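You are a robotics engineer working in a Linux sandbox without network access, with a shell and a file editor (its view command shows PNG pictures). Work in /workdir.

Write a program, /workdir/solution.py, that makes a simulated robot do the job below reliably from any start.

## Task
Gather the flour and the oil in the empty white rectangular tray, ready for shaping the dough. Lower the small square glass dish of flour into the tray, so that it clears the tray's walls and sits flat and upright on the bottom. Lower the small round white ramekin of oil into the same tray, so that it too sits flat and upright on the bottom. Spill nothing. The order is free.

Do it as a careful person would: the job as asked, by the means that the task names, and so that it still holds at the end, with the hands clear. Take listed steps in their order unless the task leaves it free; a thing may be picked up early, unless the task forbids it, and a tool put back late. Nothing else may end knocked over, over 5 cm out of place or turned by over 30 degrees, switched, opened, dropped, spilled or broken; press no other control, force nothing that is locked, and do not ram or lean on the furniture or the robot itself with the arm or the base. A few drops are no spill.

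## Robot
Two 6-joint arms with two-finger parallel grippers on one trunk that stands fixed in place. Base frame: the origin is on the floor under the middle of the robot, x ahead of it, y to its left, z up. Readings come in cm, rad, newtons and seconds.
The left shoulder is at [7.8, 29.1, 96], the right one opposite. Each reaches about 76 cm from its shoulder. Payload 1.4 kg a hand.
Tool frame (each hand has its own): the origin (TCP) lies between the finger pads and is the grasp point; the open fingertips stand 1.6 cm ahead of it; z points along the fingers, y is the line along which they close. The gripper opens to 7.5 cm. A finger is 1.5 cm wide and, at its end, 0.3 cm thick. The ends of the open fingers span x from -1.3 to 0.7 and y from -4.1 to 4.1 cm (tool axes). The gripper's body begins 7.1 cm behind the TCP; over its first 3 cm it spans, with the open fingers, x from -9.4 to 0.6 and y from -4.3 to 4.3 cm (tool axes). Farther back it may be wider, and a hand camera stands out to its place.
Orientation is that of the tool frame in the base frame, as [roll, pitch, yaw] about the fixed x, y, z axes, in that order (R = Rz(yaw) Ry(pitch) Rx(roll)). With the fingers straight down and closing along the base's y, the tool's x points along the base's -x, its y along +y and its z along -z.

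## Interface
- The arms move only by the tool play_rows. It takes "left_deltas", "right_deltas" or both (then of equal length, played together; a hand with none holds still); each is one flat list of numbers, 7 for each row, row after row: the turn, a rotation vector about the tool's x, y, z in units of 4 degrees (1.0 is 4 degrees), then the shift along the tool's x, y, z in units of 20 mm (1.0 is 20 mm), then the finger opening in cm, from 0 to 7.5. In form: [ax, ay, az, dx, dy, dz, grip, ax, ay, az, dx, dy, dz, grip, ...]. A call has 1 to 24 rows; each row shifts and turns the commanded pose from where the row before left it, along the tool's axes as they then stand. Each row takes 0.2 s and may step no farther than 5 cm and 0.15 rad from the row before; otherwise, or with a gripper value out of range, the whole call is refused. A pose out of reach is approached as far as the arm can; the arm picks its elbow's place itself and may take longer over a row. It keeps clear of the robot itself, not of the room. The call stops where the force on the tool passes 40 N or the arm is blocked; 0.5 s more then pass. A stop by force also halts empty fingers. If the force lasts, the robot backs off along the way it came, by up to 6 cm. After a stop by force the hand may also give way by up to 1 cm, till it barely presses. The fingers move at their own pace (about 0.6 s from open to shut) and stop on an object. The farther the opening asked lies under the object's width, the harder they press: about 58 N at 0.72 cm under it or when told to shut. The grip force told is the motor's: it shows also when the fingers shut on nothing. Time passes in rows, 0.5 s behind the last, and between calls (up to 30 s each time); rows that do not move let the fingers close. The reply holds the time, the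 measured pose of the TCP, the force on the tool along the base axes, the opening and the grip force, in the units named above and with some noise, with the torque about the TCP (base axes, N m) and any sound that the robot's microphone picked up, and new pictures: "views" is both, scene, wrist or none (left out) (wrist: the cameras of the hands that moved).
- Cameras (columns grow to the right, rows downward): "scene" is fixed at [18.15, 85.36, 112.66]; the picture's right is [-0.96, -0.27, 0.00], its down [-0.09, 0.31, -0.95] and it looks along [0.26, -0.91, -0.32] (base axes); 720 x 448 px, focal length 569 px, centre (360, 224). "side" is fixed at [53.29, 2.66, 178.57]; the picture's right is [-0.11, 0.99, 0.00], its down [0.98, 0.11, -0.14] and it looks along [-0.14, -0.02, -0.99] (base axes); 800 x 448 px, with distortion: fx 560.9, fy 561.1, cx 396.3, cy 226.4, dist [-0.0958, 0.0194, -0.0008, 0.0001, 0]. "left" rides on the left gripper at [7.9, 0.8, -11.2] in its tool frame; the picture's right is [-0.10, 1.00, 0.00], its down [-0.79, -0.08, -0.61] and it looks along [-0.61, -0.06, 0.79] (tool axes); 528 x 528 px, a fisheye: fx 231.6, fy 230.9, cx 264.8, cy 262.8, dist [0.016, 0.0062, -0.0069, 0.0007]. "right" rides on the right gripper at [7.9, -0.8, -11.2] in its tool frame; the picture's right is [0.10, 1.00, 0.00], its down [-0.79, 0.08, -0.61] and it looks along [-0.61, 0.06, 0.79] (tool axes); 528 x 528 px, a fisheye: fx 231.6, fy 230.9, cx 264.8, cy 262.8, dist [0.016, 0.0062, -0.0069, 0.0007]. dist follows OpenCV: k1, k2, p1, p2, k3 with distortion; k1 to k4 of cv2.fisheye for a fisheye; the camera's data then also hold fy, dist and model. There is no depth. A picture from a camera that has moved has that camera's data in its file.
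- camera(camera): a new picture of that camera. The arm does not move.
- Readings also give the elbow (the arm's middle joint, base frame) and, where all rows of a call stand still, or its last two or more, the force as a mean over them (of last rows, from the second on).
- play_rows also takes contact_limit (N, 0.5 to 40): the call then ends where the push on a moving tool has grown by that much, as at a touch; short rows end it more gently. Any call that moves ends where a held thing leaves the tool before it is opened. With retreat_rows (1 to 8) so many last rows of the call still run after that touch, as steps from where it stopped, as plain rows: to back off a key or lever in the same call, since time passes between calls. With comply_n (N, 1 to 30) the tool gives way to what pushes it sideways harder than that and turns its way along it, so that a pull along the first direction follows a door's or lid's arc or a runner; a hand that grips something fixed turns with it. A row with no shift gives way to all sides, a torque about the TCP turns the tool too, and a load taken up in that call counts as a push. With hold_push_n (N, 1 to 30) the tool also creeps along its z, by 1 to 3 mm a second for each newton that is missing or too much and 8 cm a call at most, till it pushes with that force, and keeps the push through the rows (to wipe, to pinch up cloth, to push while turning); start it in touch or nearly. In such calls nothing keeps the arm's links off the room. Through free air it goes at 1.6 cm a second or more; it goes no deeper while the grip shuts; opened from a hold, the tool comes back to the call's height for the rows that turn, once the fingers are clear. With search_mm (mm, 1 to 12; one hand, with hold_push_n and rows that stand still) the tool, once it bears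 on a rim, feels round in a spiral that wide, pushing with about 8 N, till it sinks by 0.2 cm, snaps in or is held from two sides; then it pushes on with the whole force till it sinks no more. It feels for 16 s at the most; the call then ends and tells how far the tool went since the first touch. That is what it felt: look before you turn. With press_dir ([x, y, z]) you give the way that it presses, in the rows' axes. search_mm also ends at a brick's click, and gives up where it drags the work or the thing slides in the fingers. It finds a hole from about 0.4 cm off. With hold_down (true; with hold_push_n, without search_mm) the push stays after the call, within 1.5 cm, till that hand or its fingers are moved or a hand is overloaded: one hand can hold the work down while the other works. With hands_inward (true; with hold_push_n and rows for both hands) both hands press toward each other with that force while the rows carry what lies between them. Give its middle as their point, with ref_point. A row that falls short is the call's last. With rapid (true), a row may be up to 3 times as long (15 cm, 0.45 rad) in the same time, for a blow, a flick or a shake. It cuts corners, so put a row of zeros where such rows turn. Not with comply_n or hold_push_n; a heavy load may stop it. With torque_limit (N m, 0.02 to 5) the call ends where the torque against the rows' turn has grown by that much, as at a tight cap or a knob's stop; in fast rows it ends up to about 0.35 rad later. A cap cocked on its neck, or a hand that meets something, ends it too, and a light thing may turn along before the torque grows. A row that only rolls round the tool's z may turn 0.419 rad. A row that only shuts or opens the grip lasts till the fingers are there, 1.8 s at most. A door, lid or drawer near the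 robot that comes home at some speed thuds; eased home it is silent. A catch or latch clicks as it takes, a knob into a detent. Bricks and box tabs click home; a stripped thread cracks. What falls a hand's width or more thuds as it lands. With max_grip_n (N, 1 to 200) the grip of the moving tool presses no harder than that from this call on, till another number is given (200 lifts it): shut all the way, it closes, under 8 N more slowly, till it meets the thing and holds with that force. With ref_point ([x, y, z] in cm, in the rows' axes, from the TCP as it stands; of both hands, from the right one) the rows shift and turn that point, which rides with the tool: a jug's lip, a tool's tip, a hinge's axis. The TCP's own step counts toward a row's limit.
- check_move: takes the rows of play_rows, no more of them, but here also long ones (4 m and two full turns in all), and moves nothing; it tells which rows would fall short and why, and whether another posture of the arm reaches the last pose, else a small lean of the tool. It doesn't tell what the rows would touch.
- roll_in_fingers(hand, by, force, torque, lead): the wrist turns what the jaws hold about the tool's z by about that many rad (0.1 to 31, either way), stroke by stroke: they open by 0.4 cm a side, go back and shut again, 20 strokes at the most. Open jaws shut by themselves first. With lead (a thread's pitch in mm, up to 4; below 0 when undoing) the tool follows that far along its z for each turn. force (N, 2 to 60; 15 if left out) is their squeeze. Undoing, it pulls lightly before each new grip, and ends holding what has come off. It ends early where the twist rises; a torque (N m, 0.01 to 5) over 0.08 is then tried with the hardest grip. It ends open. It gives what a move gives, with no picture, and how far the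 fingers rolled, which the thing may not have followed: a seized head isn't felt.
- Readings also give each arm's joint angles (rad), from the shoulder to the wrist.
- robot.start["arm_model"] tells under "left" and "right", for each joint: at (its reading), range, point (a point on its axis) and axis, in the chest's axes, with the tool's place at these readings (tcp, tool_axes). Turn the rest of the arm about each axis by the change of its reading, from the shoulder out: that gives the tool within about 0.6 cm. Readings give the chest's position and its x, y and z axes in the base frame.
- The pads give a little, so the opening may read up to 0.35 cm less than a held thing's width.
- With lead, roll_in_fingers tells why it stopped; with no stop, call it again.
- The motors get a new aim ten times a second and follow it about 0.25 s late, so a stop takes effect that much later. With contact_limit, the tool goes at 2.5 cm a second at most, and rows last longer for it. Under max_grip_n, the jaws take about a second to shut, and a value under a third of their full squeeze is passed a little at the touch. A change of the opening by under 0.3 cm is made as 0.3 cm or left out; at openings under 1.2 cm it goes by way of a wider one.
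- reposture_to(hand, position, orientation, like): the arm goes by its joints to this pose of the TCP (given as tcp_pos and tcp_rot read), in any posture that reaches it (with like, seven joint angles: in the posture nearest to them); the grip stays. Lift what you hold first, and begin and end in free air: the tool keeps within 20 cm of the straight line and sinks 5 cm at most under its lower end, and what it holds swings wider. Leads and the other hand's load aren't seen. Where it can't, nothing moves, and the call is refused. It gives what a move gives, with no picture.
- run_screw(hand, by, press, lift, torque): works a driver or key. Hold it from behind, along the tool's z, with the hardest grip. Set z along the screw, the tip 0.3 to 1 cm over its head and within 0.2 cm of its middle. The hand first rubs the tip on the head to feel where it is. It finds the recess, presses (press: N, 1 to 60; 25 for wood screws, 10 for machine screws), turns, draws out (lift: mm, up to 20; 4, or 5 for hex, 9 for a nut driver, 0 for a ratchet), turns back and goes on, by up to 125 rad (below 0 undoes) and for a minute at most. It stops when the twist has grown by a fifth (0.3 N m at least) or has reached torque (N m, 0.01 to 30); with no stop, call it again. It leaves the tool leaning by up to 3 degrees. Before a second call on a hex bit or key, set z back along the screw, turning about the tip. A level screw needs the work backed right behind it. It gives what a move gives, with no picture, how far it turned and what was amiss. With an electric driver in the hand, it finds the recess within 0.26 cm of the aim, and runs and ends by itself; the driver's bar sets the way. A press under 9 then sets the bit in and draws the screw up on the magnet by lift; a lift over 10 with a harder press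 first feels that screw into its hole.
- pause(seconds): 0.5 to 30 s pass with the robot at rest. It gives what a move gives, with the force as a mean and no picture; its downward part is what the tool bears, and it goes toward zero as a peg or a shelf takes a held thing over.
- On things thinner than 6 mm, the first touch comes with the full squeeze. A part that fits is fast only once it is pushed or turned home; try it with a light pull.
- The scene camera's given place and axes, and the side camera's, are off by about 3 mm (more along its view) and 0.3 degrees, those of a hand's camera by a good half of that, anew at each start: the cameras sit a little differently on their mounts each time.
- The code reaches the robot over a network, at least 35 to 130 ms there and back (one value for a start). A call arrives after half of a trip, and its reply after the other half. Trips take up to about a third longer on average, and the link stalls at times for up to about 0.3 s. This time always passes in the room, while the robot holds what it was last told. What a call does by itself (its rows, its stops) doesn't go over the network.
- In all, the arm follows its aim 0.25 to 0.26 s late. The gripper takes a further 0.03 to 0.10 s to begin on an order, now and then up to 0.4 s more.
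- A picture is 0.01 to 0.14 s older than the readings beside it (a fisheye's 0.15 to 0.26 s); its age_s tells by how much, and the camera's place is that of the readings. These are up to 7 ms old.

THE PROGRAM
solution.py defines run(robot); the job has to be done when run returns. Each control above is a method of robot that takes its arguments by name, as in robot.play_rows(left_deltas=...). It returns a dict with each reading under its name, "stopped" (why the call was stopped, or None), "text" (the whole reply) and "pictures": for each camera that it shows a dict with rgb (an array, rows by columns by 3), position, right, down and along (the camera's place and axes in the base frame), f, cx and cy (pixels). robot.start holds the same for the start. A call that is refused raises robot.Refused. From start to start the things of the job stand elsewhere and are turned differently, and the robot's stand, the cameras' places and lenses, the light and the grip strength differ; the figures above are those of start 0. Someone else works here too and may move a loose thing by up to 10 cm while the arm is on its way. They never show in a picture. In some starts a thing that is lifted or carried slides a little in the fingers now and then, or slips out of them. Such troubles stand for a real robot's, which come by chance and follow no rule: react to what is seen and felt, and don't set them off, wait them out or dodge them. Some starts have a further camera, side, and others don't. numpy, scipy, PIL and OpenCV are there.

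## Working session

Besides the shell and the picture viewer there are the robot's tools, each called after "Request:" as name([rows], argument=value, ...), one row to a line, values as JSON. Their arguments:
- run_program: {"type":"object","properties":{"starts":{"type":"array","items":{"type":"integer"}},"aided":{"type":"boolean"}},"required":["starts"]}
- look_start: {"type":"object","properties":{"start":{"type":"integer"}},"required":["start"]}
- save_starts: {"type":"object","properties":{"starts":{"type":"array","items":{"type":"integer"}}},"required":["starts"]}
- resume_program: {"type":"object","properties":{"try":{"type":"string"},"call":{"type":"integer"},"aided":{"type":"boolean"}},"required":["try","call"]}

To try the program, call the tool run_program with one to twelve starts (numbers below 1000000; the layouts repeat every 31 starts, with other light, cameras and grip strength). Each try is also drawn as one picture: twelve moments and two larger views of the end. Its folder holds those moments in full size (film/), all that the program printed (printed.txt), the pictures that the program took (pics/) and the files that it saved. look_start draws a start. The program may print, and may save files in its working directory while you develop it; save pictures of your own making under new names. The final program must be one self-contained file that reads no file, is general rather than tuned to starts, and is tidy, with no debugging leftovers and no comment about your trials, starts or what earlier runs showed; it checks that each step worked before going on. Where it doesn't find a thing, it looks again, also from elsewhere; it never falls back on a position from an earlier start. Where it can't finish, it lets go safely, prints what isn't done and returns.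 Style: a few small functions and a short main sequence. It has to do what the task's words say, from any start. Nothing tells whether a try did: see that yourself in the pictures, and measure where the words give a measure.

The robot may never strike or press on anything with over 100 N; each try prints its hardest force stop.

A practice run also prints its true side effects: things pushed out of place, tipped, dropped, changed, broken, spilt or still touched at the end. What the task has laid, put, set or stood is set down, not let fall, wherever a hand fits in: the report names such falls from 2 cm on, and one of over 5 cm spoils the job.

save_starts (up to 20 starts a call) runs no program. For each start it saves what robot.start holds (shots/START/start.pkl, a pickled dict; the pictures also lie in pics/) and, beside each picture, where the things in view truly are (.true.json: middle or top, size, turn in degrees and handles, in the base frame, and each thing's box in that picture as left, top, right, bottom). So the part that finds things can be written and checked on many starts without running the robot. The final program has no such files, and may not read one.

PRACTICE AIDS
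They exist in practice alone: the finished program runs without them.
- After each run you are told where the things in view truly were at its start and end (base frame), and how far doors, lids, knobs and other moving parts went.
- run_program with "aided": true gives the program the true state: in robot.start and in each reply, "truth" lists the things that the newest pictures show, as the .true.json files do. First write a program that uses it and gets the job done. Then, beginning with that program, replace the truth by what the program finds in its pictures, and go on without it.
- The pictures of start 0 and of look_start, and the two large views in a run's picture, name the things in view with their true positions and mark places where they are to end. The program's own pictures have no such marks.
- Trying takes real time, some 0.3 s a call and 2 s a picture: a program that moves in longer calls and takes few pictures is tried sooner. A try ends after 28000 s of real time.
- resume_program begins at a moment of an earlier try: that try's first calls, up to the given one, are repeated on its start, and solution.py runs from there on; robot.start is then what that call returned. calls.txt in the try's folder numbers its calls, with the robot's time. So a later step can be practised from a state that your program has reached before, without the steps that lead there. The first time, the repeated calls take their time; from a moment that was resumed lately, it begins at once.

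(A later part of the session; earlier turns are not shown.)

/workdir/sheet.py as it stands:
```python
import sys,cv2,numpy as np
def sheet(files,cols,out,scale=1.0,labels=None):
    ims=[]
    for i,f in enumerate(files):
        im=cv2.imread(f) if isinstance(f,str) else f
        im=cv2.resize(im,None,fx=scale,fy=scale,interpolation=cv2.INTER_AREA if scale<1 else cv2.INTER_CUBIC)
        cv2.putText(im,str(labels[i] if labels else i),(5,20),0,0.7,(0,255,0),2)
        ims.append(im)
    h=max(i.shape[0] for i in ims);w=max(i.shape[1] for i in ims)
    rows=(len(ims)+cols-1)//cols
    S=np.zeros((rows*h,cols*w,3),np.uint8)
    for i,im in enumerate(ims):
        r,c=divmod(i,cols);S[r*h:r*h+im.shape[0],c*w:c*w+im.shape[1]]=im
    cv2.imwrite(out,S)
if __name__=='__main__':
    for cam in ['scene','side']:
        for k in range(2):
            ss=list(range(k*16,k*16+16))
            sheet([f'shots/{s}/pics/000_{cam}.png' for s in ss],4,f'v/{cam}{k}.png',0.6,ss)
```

View /workdir/v/c.png

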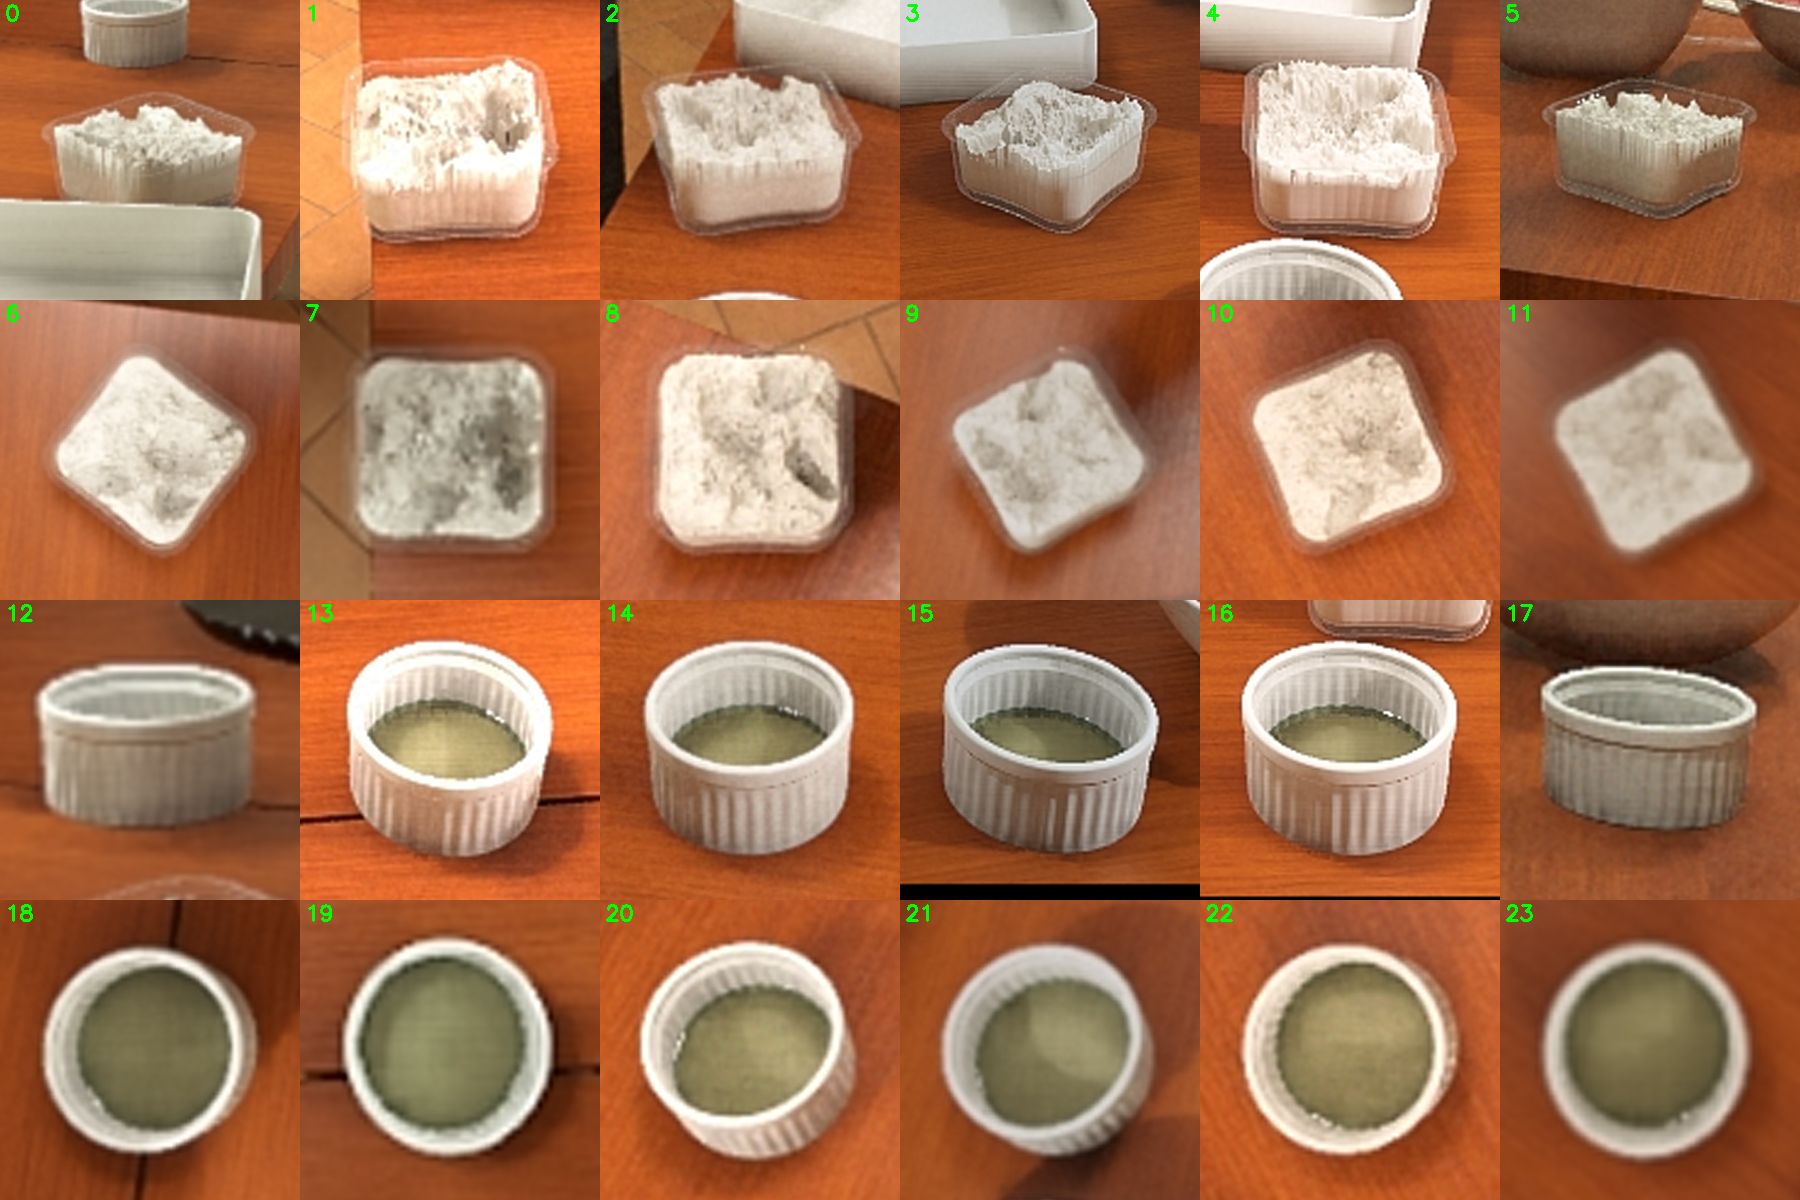

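```bash
cd /workdir; cat > kin.py <<'E'
import numpy as np,pickle
from scipy.spatial.transform import Rotation as Rot
def fk(m,q):
    R=np.eye(3);p=np.zeros(3)
    for a,pt,ax,qi in zip(m['at'],m['point'],m['axis'],q):
        ax=np.array(ax,float)
        if not ax.any(): continue
        r=Rot.from_rotvec(ax/np.linalg.norm(ax)*(qi-a)).as_matrix();pt=np.array(pt)
        p=p+R@(pt-r@pt);R=R@r
    return R@np.array(m['tcp'])+p+[0,0,96],R@np.array(m['tool_axes']).T
if __name__=='__main__':
  for s in [0,1,6,17,37]:
    d=pickle.load(open(f'shots/{s}/start.pkl','rb'))
    for h in ['left','right']:
        m=d['arm_model'][h]
        P=np.array(m['point']);A=np.array(m['axis'])
        p,R=fk(m,m['at'])
        R2=Rot.from_euler('xyz',d[h+'_tcp_rot']).as_matrix()
        W=P[5]+A[5]*((P[4]-P[5])@A[5])
        print(s,h,np.round(m['at'],2),np.abs(R-R2).max().round(3),np.linalg.norm(P[3]-P[1]).round(2),np.linalg.norm(P[4]-P[3]).round(2),np.linalg.norm(W-P[4]).round(2),(R.T@(W-m['tcp'])).round(2),(R.T@(P[6]-m['tcp'])).round(2))
        for q in [[0,0,0,0.24,0,np.pi/2,0],[0.3,0,0,np.pi/2,np.pi/2,np.pi/2,0],[0,0,0,np.pi/2,np.pi/2,np.pi/2+.3,0],[0,0,0,np.pi/2,np.pi/2,np.pi/2,0.3]]:
            if s==0:
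                p,R=fk(m,q);print('   ',q,p.round(2),R.T.round(2).tolist())
E
python3 kin.py
python3 -c "
from sheet import *
import cv2
a=cv2.imread('shots/0/pics/000_scene.png')[0:160,310:540]
b=cv2.imread('shots/6/pics/000_scene.png')[20:240,390:620]
c=cv2.imread('shots/9/pics/000_scene.png')[0:220,30:260]
d=cv2.imread('shots/7/pics/000_scene.png')[40:260,160:390]
sheet([np.clip((x/255.)**0.55*255,0,255).astype(np.uint8) for x in [a,b,c,d]],2,'v/g.png',3)
"
```

```text
0 left [0.49 0.19 0.   1.44 1.5  1.56 0.49] 0.001 26.4 25.22 7.4 [-4.400e+00 -1.000e-02 -1.662e+01] [ -4.4  -0.  -13.1]
    [0, 0, 0, 0.24, 0, 1.5707963267948966, 0] [ 17.99  30.   169.91] [[0.97, 0.0, -0.24], [-0.0, 1.0, 0.0], [0.24, 0.0, 0.97]]
    [0.3, 0, 0, 1.5707963267948966, 1.5707963267948966, 1.5707963267948966, 0] [ 27.11  23.47 104.37] [[-0.96, 0.3, 0.0], [0.3, 0.96, 0.0], [-0.0, 0.0, -1.0]]
    [0, 0, 0, 1.5707963267948966, 1.5707963267948966, 1.8707963267948966, 0] [ 28.1   34.91 105.11] [[-1.0, 0.0, 0.0], [0.0, 0.96, 0.3], [-0.0, 0.3, -0.96]]
    [0, 0, 0, 1.5707963267948966, 1.5707963267948966, 1.5707963267948966, 0.3] [ 28.3   28.7  104.37] [[-0.96, -0.3, 0.0], [-0.3, 0.96, 0.0], [-0.0, 0.0, -1.0]]
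0 right [0.61 0.39 0.   1.4  1.35 1.58 0.61] 0.001 26.4 25.22 7.4 [ -4.4    0.   -16.63] [ -4.39   0.   -13.1 ]
    [0, 0, 0, 0.24, 0, 1.5707963267948966, 0] [ 17.98 -30.   169.92] [[0.97, 0.0, -0.24], [-0.0, 1.0, 0.0], [0.24, -0.0, 0.97]]
    [0.3, 0, 0, 1.5707963267948966, 1.5707963267948966, 1.5707963267948966, 0] [ 27.11 -23.47 104.37] [[-0.96, -0.3, 0.0], [-0.3, 0.96, 0.0], [-0.0, -0.0, -1.0]]
    [0, 0, 0, 1.5707963267948966, 1.5707963267948966, 1.8707963267948966, 0] [ 28.1  -34.92 105.11] [[-1.0, -0.0, 0.0], [-0.0, 0.96, -0.3], [-0.0, -0.3, -0.96]]
    [0, 0, 0, 1.5707963267948966, 1.5707963267948966, 1.5707963267948966, 0.3] [ 28.3  -28.7  104.37] [[-0.96, 0.3, 0.0], [0.3, 0.96, -0.0], [-0.0, -0.0, -1.0]]
1 left [0.79 0.33 0.   1.48 1.32 1.58 0.79] 0.001 26.4 25.22 7.4 [ -4.4   -0.   -16.63] [ -4.39   0.   -13.1 ]
1 right [0.3  0.25 0.   1.59 1.3  1.56 0.29] 0.001 26.4 25.22 7.41 [ -4.41   0.   -16.63] [ -4.41   0.   -13.1 ]
6 left [0.88 0.51 0.   1.22 1.4  1.56 0.87] 0.001 26.4 25.22 7.4 [-4.400e+00  1.000e-02 -1.663e+01] [-4.40e+00  1.00e-02 -1.31e+01]
6 right [-0.38  0.2   0.    1.65  1.29  1.57 -0.38] 0.001 26.4 25.22 7.4 [-4.400e+00  1.000e-02 -1.663e+01] [ -4.4  -0.  -13.1]
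17 left [0.7  0.17 0.   1.49 1.47 1.56 0.7 ] 0.0 26.4 25.22 7.4 [ -4.4   -0.   -16.63] [-4.390e+00 -1.000e-02 -1.309e+01]
17 right [-0.54  0.09  0.    1.78  1.27  1.57 -0.54] 0.001 26.4 25.22 7.4 [ -4.4    0.   -16.63] [ -4.4   0.  -13.1]
37 left [0.88 0.52 0.   1.2  1.41 1.56 0.88] 0.001 26.4 25.23 7.4 [ -4.4    0.   -16.64] [-4.400e+00 -1.000e-02 -1.311e+01]
37 right [-1.03  0.02  0.    1.7   1.42  1.58 -1.03] 0.0 26.4 25.22 7.4 [ -4.4    0.   -16.63] [ -4.4   0.  -13.1]
```

View /workdir/v/g.png

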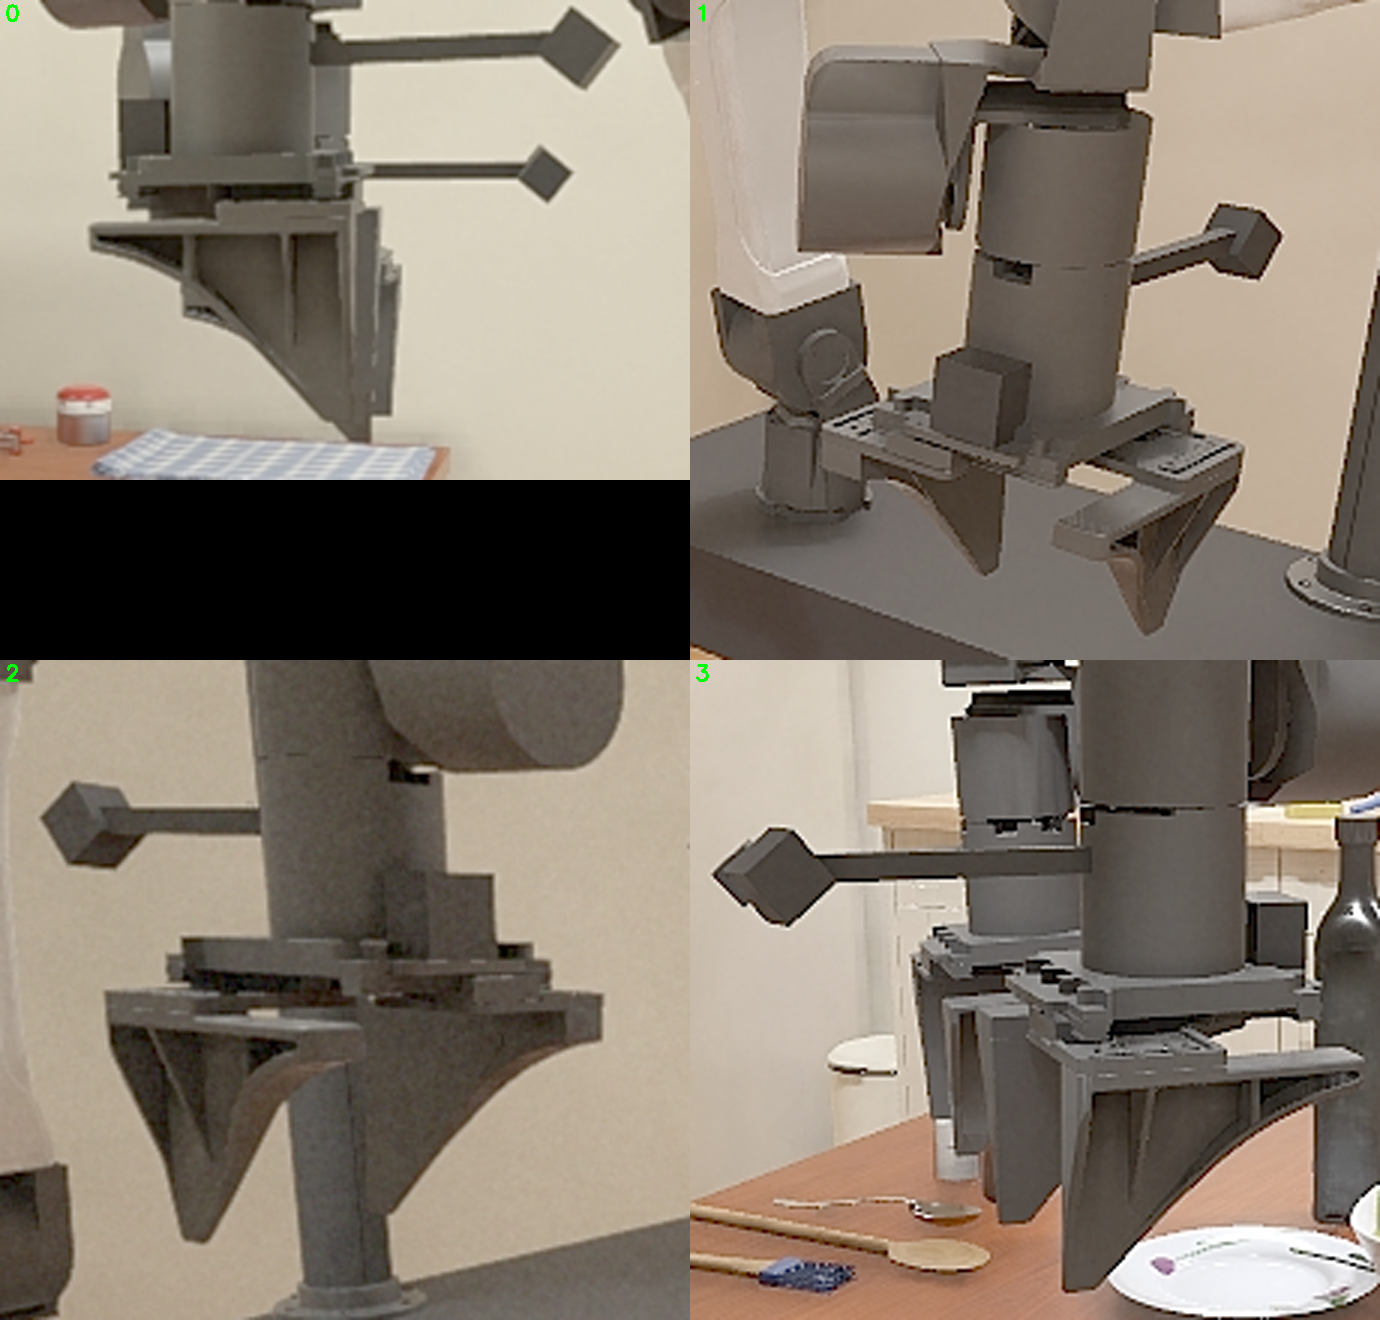

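```bash
cd /workdir; cat > lib0.py <<'E'
import numpy as np,pickle,cv2
from scipy.spatial.transform import Rotation as Rot
np.set_printoptions(precision=2,suppress=True,linewidth=200)
UP=np.array([0,0,1.])
def frame(yaw,tilt):
    f=np.array([np.cos(yaw),np.sin(yaw),0]);y=np.cross(UP,f);z=f*np.sin(tilt)-UP*np.cos(tilt)
    return np.stack([np.cross(y,z),y,z],1)
class Arm:
    def __init__(s,robot,hand):
        s.robot,s.hand=robot,hand;s.r=robot.start
        s.p,s.R=s.pose();s.grip=s.r[hand+'_grip_width']
    def pose(s):
        return np.array(s.r[s.hand+'_tcp_pos']),Rot.from_euler('xyz',s.r[s.hand+'_tcp_rot']).as_matrix()
    def show(s,tag=''):
        p,R=s.pose();h=s.hand;r=s.r
        print(tag,'t',r['clock'],'p',p,'err',p-s.p,np.degrees(Rot.from_matrix(R@s.R.T).as_rotvec()),'F',r[h+'_ft_force'],'T',r[h+'_wrist_torque'],'g',r[h+'_grip_width'],r[h+'_grip_force'],r['stopped'] or '')
    def go(s,p=None,R=None,grip=None,step=2.0,turn=0.1,hold=0,tag='',**kw):
        p=s.p if p is None else np.array(p,float);R=s.R if R is None else R
        if grip is not None:s.grip=grip
        w=Rot.from_matrix(s.R.T@R).as_rotvec()
        n=max(1,int(np.ceil(max(np.linalg.norm(p-s.p)/step,np.linalg.norm(w)/turn))))
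        rows=[];Rc=s.R
        for i in range(n):
            rows.append([*(w/n/np.radians(4)),*(Rc.T@(p-s.p)/n/2),s.grip]);Rc=Rc@Rot.from_rotvec(w/n).as_matrix()
        rows+=[[0]*6+[s.grip]]*hold
        views=kw.pop('views','none')
        for i in range(0,len(rows),24):
            s.r=s.robot.play_rows(**{s.hand+'_deltas':[float(x) for r in rows[i:i+24] for x in r]},views=views if i+24>=len(rows) else 'none',**kw)
            if s.r['stopped']:break
        s.p,s.R=p,R
        s.show(tag)
        if s.r['stopped']: s.p,s.R=s.pose()
        return s.r
def truth(r):
    return {t['name']:t for t in r['truth'] if 'centre' in t}
E
cat > e1.py <<'E'
def run(robot):
    T=truth(robot.start);print(robot.start['truth'])
    a=Arm(robot,'right')
    for i in range(3): a.go(hold=2,tag='zero')
    c=np.array(T['flour tub']['centre'])
    a.go([c[0],c[1]-10,92],frame(0.7,0.3),tag='over')
    for i in range(3): a.go(hold=2,tag='zero')
    a.go([c[0],c[1],88],grip=0,tag='over2',hold=4,views='both')
    print(a.r['text']);print(list(a.r['pictures']),a.r.keys())
    for z in [86,85,84,83,82.5,82,81.5,81,80.5,80,79.5,79]:
        r=a.go([c[0],c[1],z],step=0.5,tag='probe',contact_limit=6)
        if r['stopped']: print(r['text']);break
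    a.go(hold=2,views='both',tag='zero')
    a.go(hold=2,tag='zero')
    a.go(a.p+[0,0,8],tag='up',views='both')
    a.go([c[0],c[1]-14,88],tag='table')
    for z in [82,80,79,78.5,78,77.5,77,76.5,76,75.5,75]:
        r=a.go([c[0],c[1]-14,z],step=0.5,tag='probe',contact_limit=6)
        if r['stopped']: print(r['text']);break
    a.go(hold=2,views='both',tag='zero')
    a.go(a.p+[0,0,8],tag='up')
    for g in [1,2,3,5,7.5]:
        a.go(grip=g,hold=3,views='wrist',tag='grip')
E
cat lib0.py e1.py > solution.py
```

```text
(no output)
```

Request:
run_program(starts=[0], aided=true)

```text
start 0: the program ran to its end; ended at 32 s after 21 calls; force stops 0; side effects: none; picture: runs/003_start0/film.png
truly, at the start (base frame, cm): flour tub middle [47.2, 6.8, 78.6], turned -31.0 degrees; dough tray top [49.1, 27.7, 76.4], turned 101.0 degrees; oil dish middle [58.7, -22.1, 78.3], turned 6.0 degrees; dough tray middle [49.1, 27.7, 78.5], turned 101.0 degrees
truly, at the end (base frame, cm): flour tub middle [47.2, 6.8, 78.6], turned -31.0 degrees; dough tray top [49.1, 27.7, 76.4], turned 101.0 degrees; oil dish middle [58.7, -22.1, 78.3], turned 6.0 degrees; mozzarella piece middle [73.4, 13.1, 79.5], turned -87.0 degrees; dough tray middle [49.1, 27.7, 78.5], turned 101.0 degrees; mozzarella piece middle [74.7, 11.5, 78.4], turned -98.0 degrees; mozzarella piece middle [76.4, 10.8, 80.5], turned -89.0 degrees; mozzarella piece middle [73.2, 15.5, 79.4], turned -80.0 degrees; mozzarella piece middle [74.7, 13.9, 77.8], turned -88.0 degrees; mozzarella piece middle [77.5, 11.1, 78.5], turned -95.0 degrees; sauce bowl middle [83.2, -5.3, 79.6], turned -90.0 degrees; mozzarella piece middle [78.8, 10.2, 79.8], turned -91.0 degrees; mozzarella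 piece middle [77.1, 13.7, 80.1], turned -56.0 degrees; mozzarella piece middle [75.3, 15.8, 79.1], turned -92.0 degrees; mozzarella piece middle [77.8, 13.7, 78.6], turned -84.0 degrees; tablespoon middle [87.4, -3.5, 80.5], turned -129.0 degrees
 t 15.3 p [46.92  4.02 87.83] err [-0.32 -0.27 -0.73] [-0.78  0.92 -0.06] F [4.9, 4.3, -0.1] T [0.01, 0.05, 0.02] g 0.0 44.5 
up t 16.1 p [47.16  4.21 90.28] err [-0.08 -0.08 -6.28] [ 0.43 -0.68 -0.09] F [0.3, -0.3, 0.3] T [0.09, -0.05, 0.0] g 0.0 44.3 
table t 18.4 p [46.72 -7.44 80.63] err [-0.48 -0.24 -7.37] [-0.99  0.67 -0.27] F [4.6, 3.1, -0.6] T [-0.1, 0.06, -0.05] g 0.0 44.4 
probe t 21.2 p [47.04 -7.28 77.96] err [-0.16 -0.08 -4.04] [-0.33 -0.81 -0.3 ] F [0.2, 0.2, 0.3] T [-0.01, -0.02, 0.01] g 0.0 44.5 stopped in row 11 (right hand): the force on the tool changed by as much as was asked; the commanded pose now lies on the row's line, as far along as the tool got
clock: 21.2
left_tcp_pos: [29.74, 14.9, 102.33]
left_tcp_rot: [-3.133, -0.002, 3.138]
left_ft_force: [-0.4, -0.1, 0.0]
left_wrist_torque: [0.0, 0.02, 0.02]
left_grip_width: 7.5
left_grip_force: 0.0
left_joint angles: [0.489, 0.192, 0.0, 1.442, 1.504, 1.562, 0.487]
left_elbow: [12.21, 26.7, 121.9]
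right_tcp_pos: [47.04, -7.28, 77.96]
right_tcp_rot: [-3.136, 0.311, -2.442]
right_ft_force: [0.2, 0.2, 0.3]
right_wrist_torque: [-0.01, -0.02, 0.01]
right_grip_width: 0.0
right_grip_force: 44.5
right_joint angles: [0.503, 0.827, 0.0, 1.466, 0.543, 1.517, -0.188]
right_elbow: [24.79, -19.69, 113.9]
right joints allow a turn about the tool's z of: [2.269, -1.92]
chest position: [-0.0, -0.01, 96.0]
chest axes: [[1.0, 0.0, 0.0], [0.0, 1.0, 0.0], [0.0, 0.0, 1.0]]
stopped in row 11 (right hand): the force on the tool changed by as much as was asked; the commanded pose now lies on the row's line, as far along as the tool got
zero t 22.4 p [47.04 -7.28 77.96] err [0. 0. 0.] [0. 0. 0.] F [0.2, 0.7, 0.7] T [-0.03, 0.01, 0.0] g 0.0 44.5 
up t 23.9 p [46.8  -7.47 85.02] err [-0.24 -0.19 -0.94] [-0.5   0.93  0.07] F [-0.9, -0.2, -1.7] T [0.02, -0.08, 0.0] g 0.0 44.4 
grip t 25.5 p [46.83 -7.49 85.04] err [-0.21 -0.21 -0.92] [-0.5   0.93  0.01] F [0.7, 0.6, -1.2] T [0.0, -0.01, -0.04] g 1.0 0.0 
grip t 27.2 p [46.81 -7.49 85.09] err [-0.23 -0.21 -0.87] [-0.58  0.86  0.03] F [0.3, 1.1, -0.8] T [0.0, -0.01, 0.02] g 2.0 0.1 
grip t 28.8 p [46.83 -7.52 85.1 ] err [-0.21 -0.24 -0.86] [-0.5   0.93  0.01] F [2.0, 1.4, -1.5] T [-0.04, -0.04, -0.03] g 3.0 0.1 
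grip t 30.5 p [46.83 -7.51 85.11] err [-0.21 -0.23 -0.85] [-0.58  0.86  0.03] F [1.8, 0.8, -1.0] T [-0.04, -0.03, -0.04] g 5.0 0.0 
grip t 32.1 p [46.83 -7.51 85.13] err [-0.21 -0.23 -0.83] [-0.42  0.84  0.07] F [1.2, 1.3, -1.1] T [-0.03, -0.05, -0.01] g 7.5 0.1
```

```bash
cd /workdir; ls runs runs/003_start0 runs/003_start0/pics; grep -E "^(zero|over|probe|up|table)" runs/003_start0/printed.txt; grep -A3 dict_keys runs/003_start0/printed.txt | head -5; cat runs/003_start0/calls.txt | cut -c1-200
```

```text
runs:
003_start0

runs/003_start0:
calls.txt
film
film.png
pics
printed.txt
solution.py

runs/003_start0/pics:
000_left.json
000_left.png
000_right.json
000_right.png
000_scene.json
000_scene.png
000_side.json
000_side.png
009_right.json
009_right.png
009_scene.json
009_scene.png
011_right.json
011_right.png
011_scene.json
011_scene.png
013_right.json
013_right.png
013_scene.json
013_scene.png
017_right.json
017_right.png
017_scene.json
017_scene.png
019_right.json
019_right.png
020_right.json
020_right.png
021_right.json
021_right.png
023_right.json
023_right.png
024_right.json
024_right.png
zero t 1.2 p [32.3  -8.68 96.86] err [0.01 0.   0.  ] [0. 0. 0.] F [0.2, -0.4, -0.4] T [0.0, 0.02, 0.01] g 7.5 0.2 
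zero t 2.5 p [32.3  -8.68 96.86] err [0.01 0.   0.  ] [0. 0. 0.] F [0.8, -0.4, -0.8] T [0.03, -0.02, -0.02] g 7.5 0.0 
zero t 3.7 p [32.3  -8.68 96.86] err [0.01 0.   0.  ] [0. 0. 0.] F [1.1, 0.4, 0.2] T [0.0, 0.0, 0.02] g 7.5 0.0 
over t 6.2 p [46.9  -3.24 92.3 ] err [-0.3  -0.04  0.3 ] [-0.31 -0.11 -0.  ] F [-8.6, -5.6, -1.8] T [-0.01, 0.03, -0.04] g 7.5 0.0 
zero t 7.4 p [46.91 -3.23 92.31] err [-0.29 -0.03  0.31] [-0.23 -0.12 -0.1 ] F [-6.1, -3.4, -2.2] T [-0.01, 0.0, -0.06] g 7.5 0.1 
zero t 8.7 p [46.91 -3.23 92.31] err [-0.29 -0.03  0.31] [-0.23 -0.12 -0.1 ] F [-5.4, -3.4, -2.1] T [-0.05, 0.03, -0.06] g 7.5 0.1 
zero t 9.9 p [46.92 -3.23 92.32] err [-0.28 -0.03  0.32] [-0.23 -0.12 -0.1 ] F [-5.6, -3.3, -2.2] T [-0.01, 0.03, -0.05] g 7.5 0.0 
over2 t 11.6 p [47.17  4.16 89.1 ] err [-0.03 -2.64  1.1 ] [0.28 0.23 0.09] F [-2.3, -1.2, 1.5] T [0.05, -0.01, 0.04] g 0.0 44.6 
probe t 12.8 p [47.24  4.29 88.56] err [ 0.04 -2.51  2.56] [0.51 0.13 0.18] F [2.9, 2.3, 0.3] T [0.01, 0.02, 0.07] g 0.0 44.9 stopped in row 3 (right hand): the force on the tool changed by as much as was asked; the commanded pose now lies on the row's line, as far along as the tool got
zero t 14.0 p [46.92  4.02 87.83] err [-0.32 -0.27 -0.73] [-0.78  0.92 -0.06] F [5.4, 3.7, 0.3] T [-0.01, 0.05, 0.04] g 0.0 44.5 
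zero t 15.3 p [46.92  4.02 87.83] err [-0.32 -0.27 -0.73] [-0.78  0.92 -0.06] F [4.9, 4.3, -0.1] T [0.01, 0.05, 0.02] g 0.0 44.5 
up t 16.1 p [47.16  4.21 90.28] err [-0.08 -0.08 -6.28] [ 0.43 -0.68 -0.09] F [0.3, -0.3, 0.3] T [0.09, -0.05, 0.0] g 0.0 44.3 
table t 18.4 p [46.72 -7.44 80.63] err [-0.48 -0.24 -7.37] [-0.99  0.67 -0.27] F [4.6, 3.1, -0.6] T [-0.1, 0.06, -0.05] g 0.0 44.4 
probe t 21.2 p [47.04 -7.28 77.96] err [-0.16 -0.08 -4.04] [-0.33 -0.81 -0.3 ] F [0.2, 0.2, 0.3] T [-0.01, -0.02, 0.01] g 0.0 44.5 stopped in row 11 (right hand): the force on the tool changed by as much as was asked; the commanded pose now lies on the row's line, as far along as the tool got
zero t 22.4 p [47.04 -7.28 77.96] err [0. 0. 0.] [0. 0. 0.] F [0.2, 0.7, 0.7] T [-0.03, 0.01, 0.0] g 0.0 44.5 
up t 23.9 p [46.8  -7.47 85.02] err [-0.24 -0.19 -0.94] [-0.5   0.93  0.07] F [-0.9, -0.2, -1.7] T [0.02, -0.08, 0.0] g 0.0 44.4 
['scene', 'right'] dict_keys(['stopped', 'text', 'clock', 'left_tcp_pos', 'left_tcp_rot', 'left_ft_force', 'left_wrist_torque', 'left_grip_width', 'left_grip_force', 'left_joint angles', 'left_elbow', 'right_tcp_pos', 'right_tcp_rot', 'right_ft_force', 'right_wrist_torque', 'right_grip_width', 'right_grip_force', 'right_joint angles', 'right_elbow', 'right hand out of reach, approached as far as the arm can', "right joints allow a turn about the tool's z of", 'chest position', 'chest axes', 'truth', 'pictures'])
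probe t 12.8 p [47.24  4.29 88.56] err [ 0.04 -2.51  2.56] [0.51 0.13 0.18] F [2.9, 2.3, 0.3] T [0.01, 0.02, 0.07] g 0.0 44.9 stopped in row 3 (right hand): the force on the tool changed by as much as was asked; the commanded pose now lies on the row's line, as far along as the tool got
clock: 12.8
left_tcp_pos: [29.74, 14.9, 102.33]
1 1.2 s play_rows
2 2.5 s play_rows
3 3.7 s play_rows
4 6.2 s play_rows
5 7.4 s play_rows
6 8.7 s play_rows
7 9.9 s play_rows
8 11.6 s play_rows
9 12.8 s play_rows
10 14.0 s play_rows
11 15.3 s play_rows
12 16.1 s play_rows
13 18.4 s play_rows
14 21.2 s play_rows
15 22.4 s play_rows
16 23.9 s play_rows
17 25.5 s play_rows
18 27.2 s play_rows
19 28.8 s play_rows
20 30.5 s play_rows
21 32.1 s play_rows
```

View /workdir/runs/003_start0/film.png

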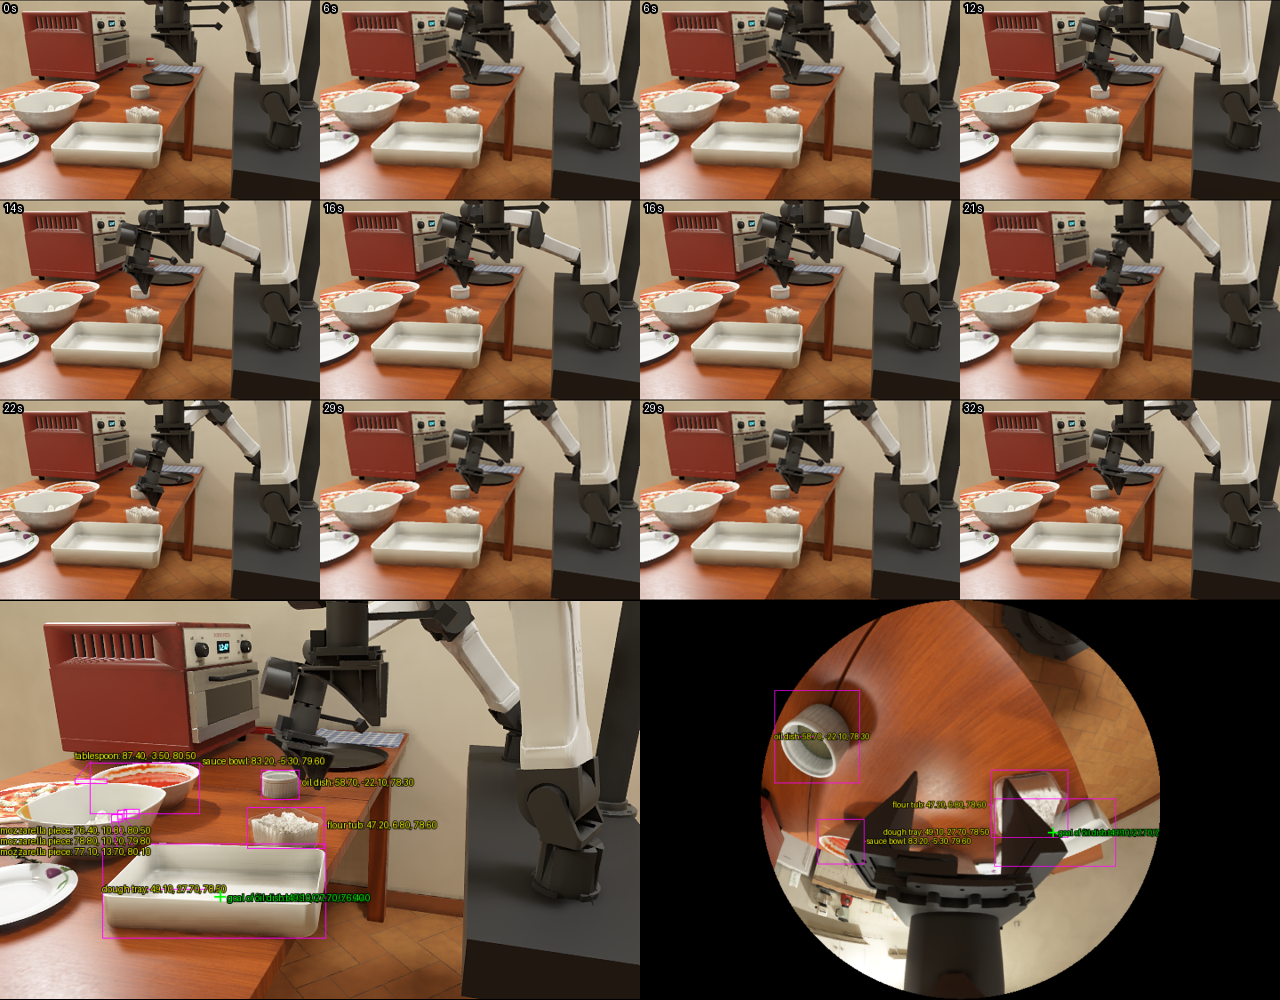

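```bash
cd /workdir; grep -n -i -E "reach|clear" runs/003_start0/printed.txt | cut -c1-400; python3 -c "
from sheet import *
sheet(['runs/003_start0/pics/%s_right.png'%k for k in ['009','013','019','020','021','024']],3,'v/g.png',1.1)"
```

```text
27:right hand out of reach, approached as far as the arm can: row 5 (row 5: the arm can't take that pose from this posture; short by 1.0 cm and 0.0 rad)
31:['scene', 'right'] dict_keys(['stopped', 'text', 'clock', 'left_tcp_pos', 'left_tcp_rot', 'left_ft_force', 'left_wrist_torque', 'left_grip_width', 'left_grip_force', 'left_joint angles', 'left_elbow', 'right_tcp_pos', 'right_tcp_rot', 'right_ft_force', 'right_wrist_torque', 'right_grip_width', 'right_grip_force', 'right_joint angles', 'right_elbow', 'right hand out of reach, approached as far a
```

View /workdir/v/g.png

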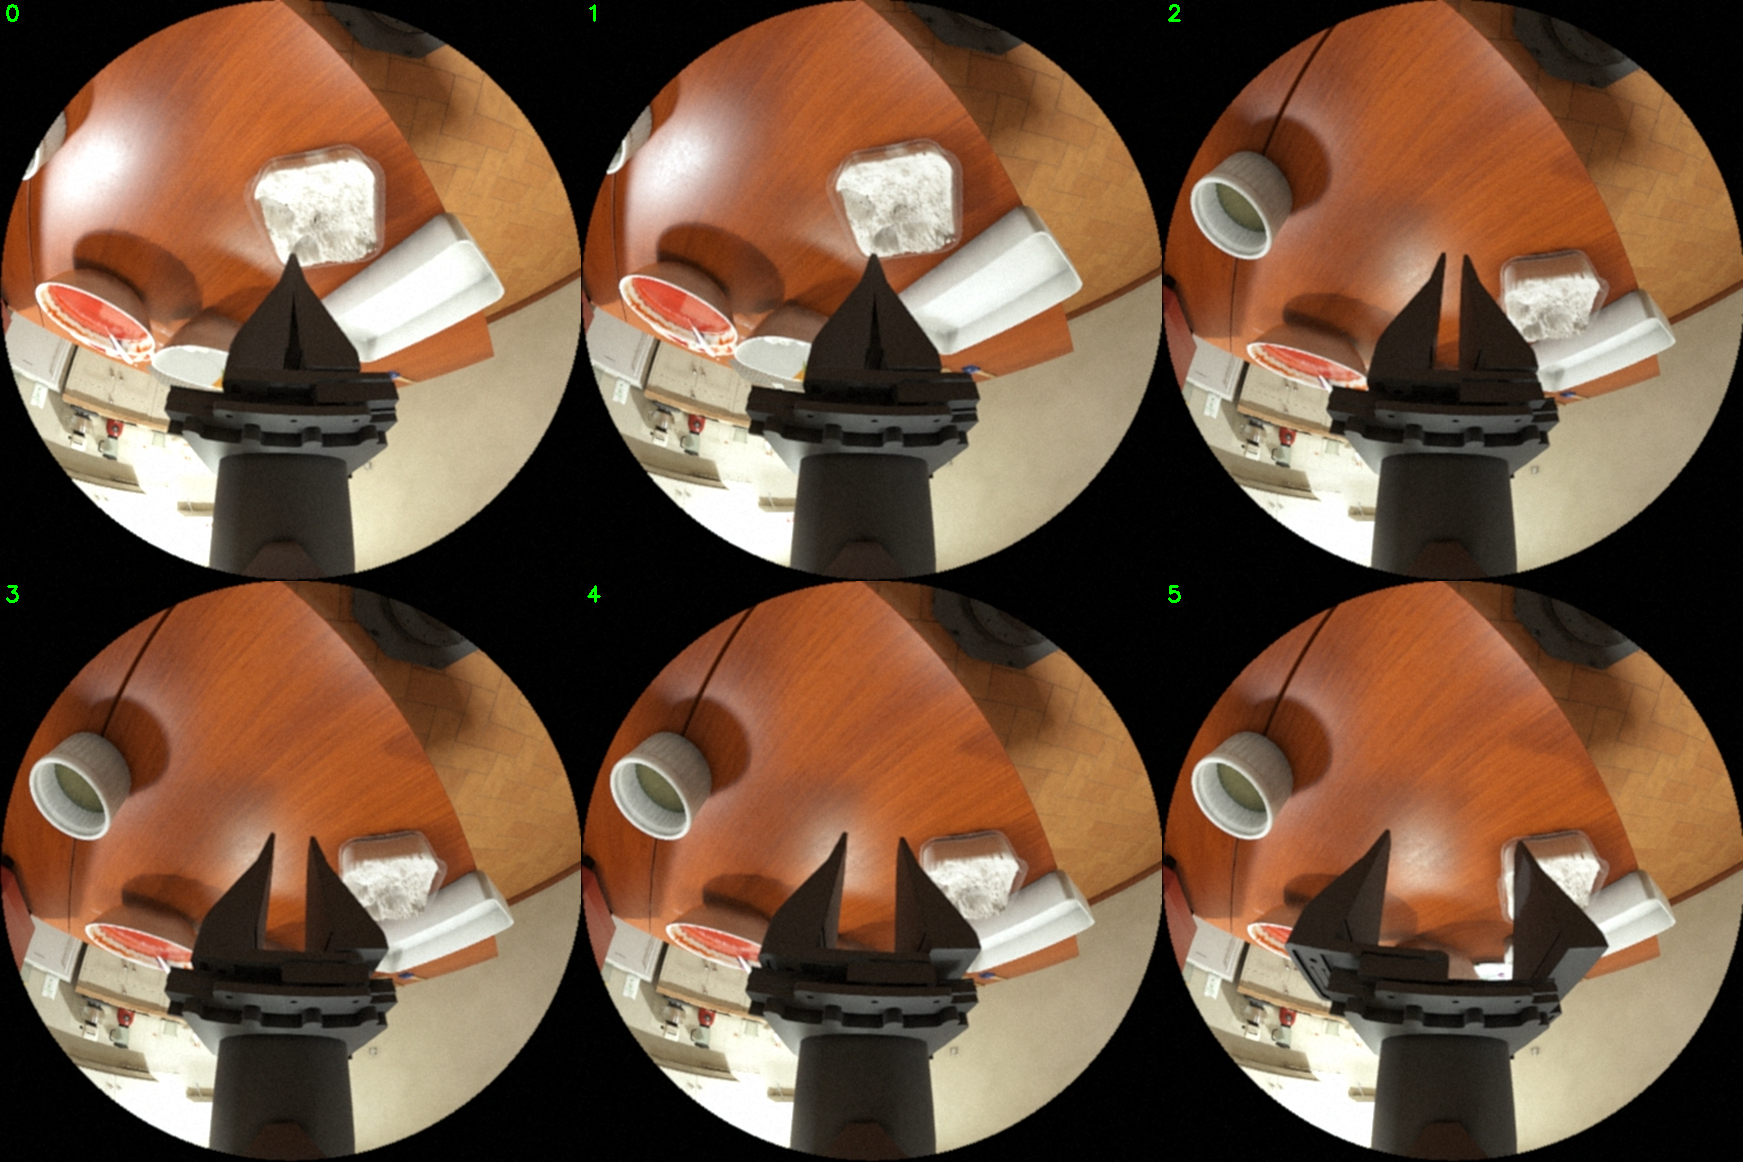

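```bash
cd /workdir; sed -n 1,55p runs/003_start0/printed.txt | grep -E "right_(joint|tcp)"; cat >> lib0.py <<'E'
def ik(hand,p,R):
    b=np.array([6,30 if hand=='left' else -30,96.])
    x,z=R[:,0],R[:,2]
    W=p-16.63*z-4.4*x-b
    ph=np.arctan2(W[1],W[0]);r=np.array([np.cos(ph),np.sin(ph),0]);n=np.cross(UP,r)
    s=z@n;d=z-s*n;d/=np.linalg.norm(d)
    J=W-7.4*d;u,v=J@r-2,J[2];D=np.hypot(u,v)
    bend=np.arccos(np.clip((D*D-26.4**2-25.22**2)/(2*26.4*25.22),-1,1))
    q2=np.arctan2(u,v)-np.arctan2(25.22*np.sin(bend),26.4+25.22*np.cos(bend));q4=bend+0.24
    q5=np.arctan2(d@r,d[2])%(2*np.pi)-q2-q4
    x0=np.cross(n,d);y0=np.cross(z,x0)
    return np.array([ph,q2,q4,q5,np.arcsin(s),np.arctan2(x@y0,x@x0)]),D
def tilt_for(hand,p,yaw,D=49.5):
    for t in np.radians(np.arange(0,80,1)):
        if ik(hand,p,frame(yaw,t))[1]<D: return t
E
python3 -c "
from lib0 import *
print(ik('right',np.array([47.04,-7.28,77.96]),Rot.from_euler('xyz',[-3.136, 0.311, -2.442]).as_matrix()))
print(ik('right',np.array([47.17,4.16,89.1]),frame(.7,.3)))
print(ik('right',np.array([47.2,6.8,88]),frame(.7,.3)))
"
cat > e2.py <<'E'
def run(robot):
    T=truth(robot.start)
    a=Arm(robot,'right');l=Arm(robot,'left')
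    l.go([25,38,100],frame(0.3,0),step=4,tag='park')
    def check(p,R):
        w=Rot.from_matrix(a.R.T@R).as_rotvec()
        r=robot.check_move(right_deltas=[float(x) for x in [*(w/np.radians(4)),*(a.R.T@(p-a.p)/2),7.5]])
        return r
    for tl in [20,60]:
      for d in np.arange(54,62,0.5) if tl==20 else np.arange(69,74,0.5):
        p=np.array([6+d*np.cos(.35),-30+d*np.sin(.35),80]);R=frame(.35,np.radians(tl))
        r=check(p,R);print(tl,d,ik('right',p,R),r['text'][:200])
    print(r)
    c=np.array(T['flour tub']['centre']);yaw=np.radians(T['flour tub']['yaw'])+np.pi/2
    R=frame(yaw,np.radians(25))
    a.go([c[0]-4,c[1]-4,92],R,grip=0,tag='over')
    a.go([c[0],c[1],86],tag='over2',views='both')
    for z in [84,83,82,81.5,81,80.5,80,79.5,79]:
        r=a.go([c[0],c[1],z],step=0.5,tag='probe',views='wrist' if z in(82,80) else 'none')
        if r['right_ft_force'][2]>8: break
    a.go(hold=2,views='both',tag='zero')
    a.go(a.p+[0,0,7],tag='up')
    print(truth(a.go(views='scene')))
    p=c+R[:,1]*-5.0
    a.go([p[0],p[1],85],grip=3,tag='wall',views='both')
    for z in [83,82,81,80.5,80]:
        r=a.go([p[0],p[1],z],step=0.5,tag='down')
        if r['right_ft_force'][2]>8: break
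    a.go(views='both')
    a.go(grip=0,hold=4,views='both',tag='shut')
    a.go(a.p+[0,0,4],step=.5,tag='lift',views='both');print(truth(a.r)['flour tub'])
    robot.camera(camera='side')
    a.go(hold=10,tag='hold',views='scene');print(truth(a.r)['flour tub'])
    for i in range(5): a.go(a.p-[0,0,1],step=.5,tag='lower',views='scene');print(truth(a.r)['flour tub'])
    a.go(grip=2.5,hold=3,tag='open',views='both');print(truth(a.r)['flour tub'])
    a.go(a.p+[0,0,7],tag='up',views='both');print(truth(a.r)['flour tub'])
E
cat lib0.py e2.py > solution.py
```

```text
right_tcp_pos: [47.17, 4.16, 89.1]
right_tcp_rot: [3.135, 0.3, -2.442]
right_joint angles: [0.689, 1.197, 0.0, 0.302, 1.342, 1.56, -0.009]
['scene', 'right'] dict_keys(['stopped', 'text', 'clock', 'left_tcp_pos', 'left_tcp_rot', 'left_ft_force', 'left_wrist_torque', 'left_grip_width', 'left_grip_force', 'left_joint angles', 'left_elbow', 'right_tcp_pos', 'right_tcp_rot', 'right_ft_force', 'right_wrist_torque', 'right_grip_width', 'right_grip_force', 'right_joint angles', 'right_elbow', 'right hand out of reach, approached as far as the arm can', "right joints allow a turn about the tool's z of", 'chest position', 'chest axes', 'truth', 'pictures'])
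right_tcp_pos: [47.24, 4.29, 88.56]
right_tcp_rot: [3.133, 0.304, -2.441]
right_joint angles: [0.691, 1.162, 0.0, 0.396, 1.281, 1.56, -0.009]
(array([ 0.5 ,  0.83,  1.47,  0.54,  0.05, -0.19]), np.float64(42.23247477916586))
(array([ 0.69,  1.2 ,  0.29,  1.35,  0.  , -0.01]), np.float64(51.60523406839615))
(array([ 0.73,  1.26,  0.24,  1.34, -0.01,  0.03]), np.float64(52.90510255934244))
```

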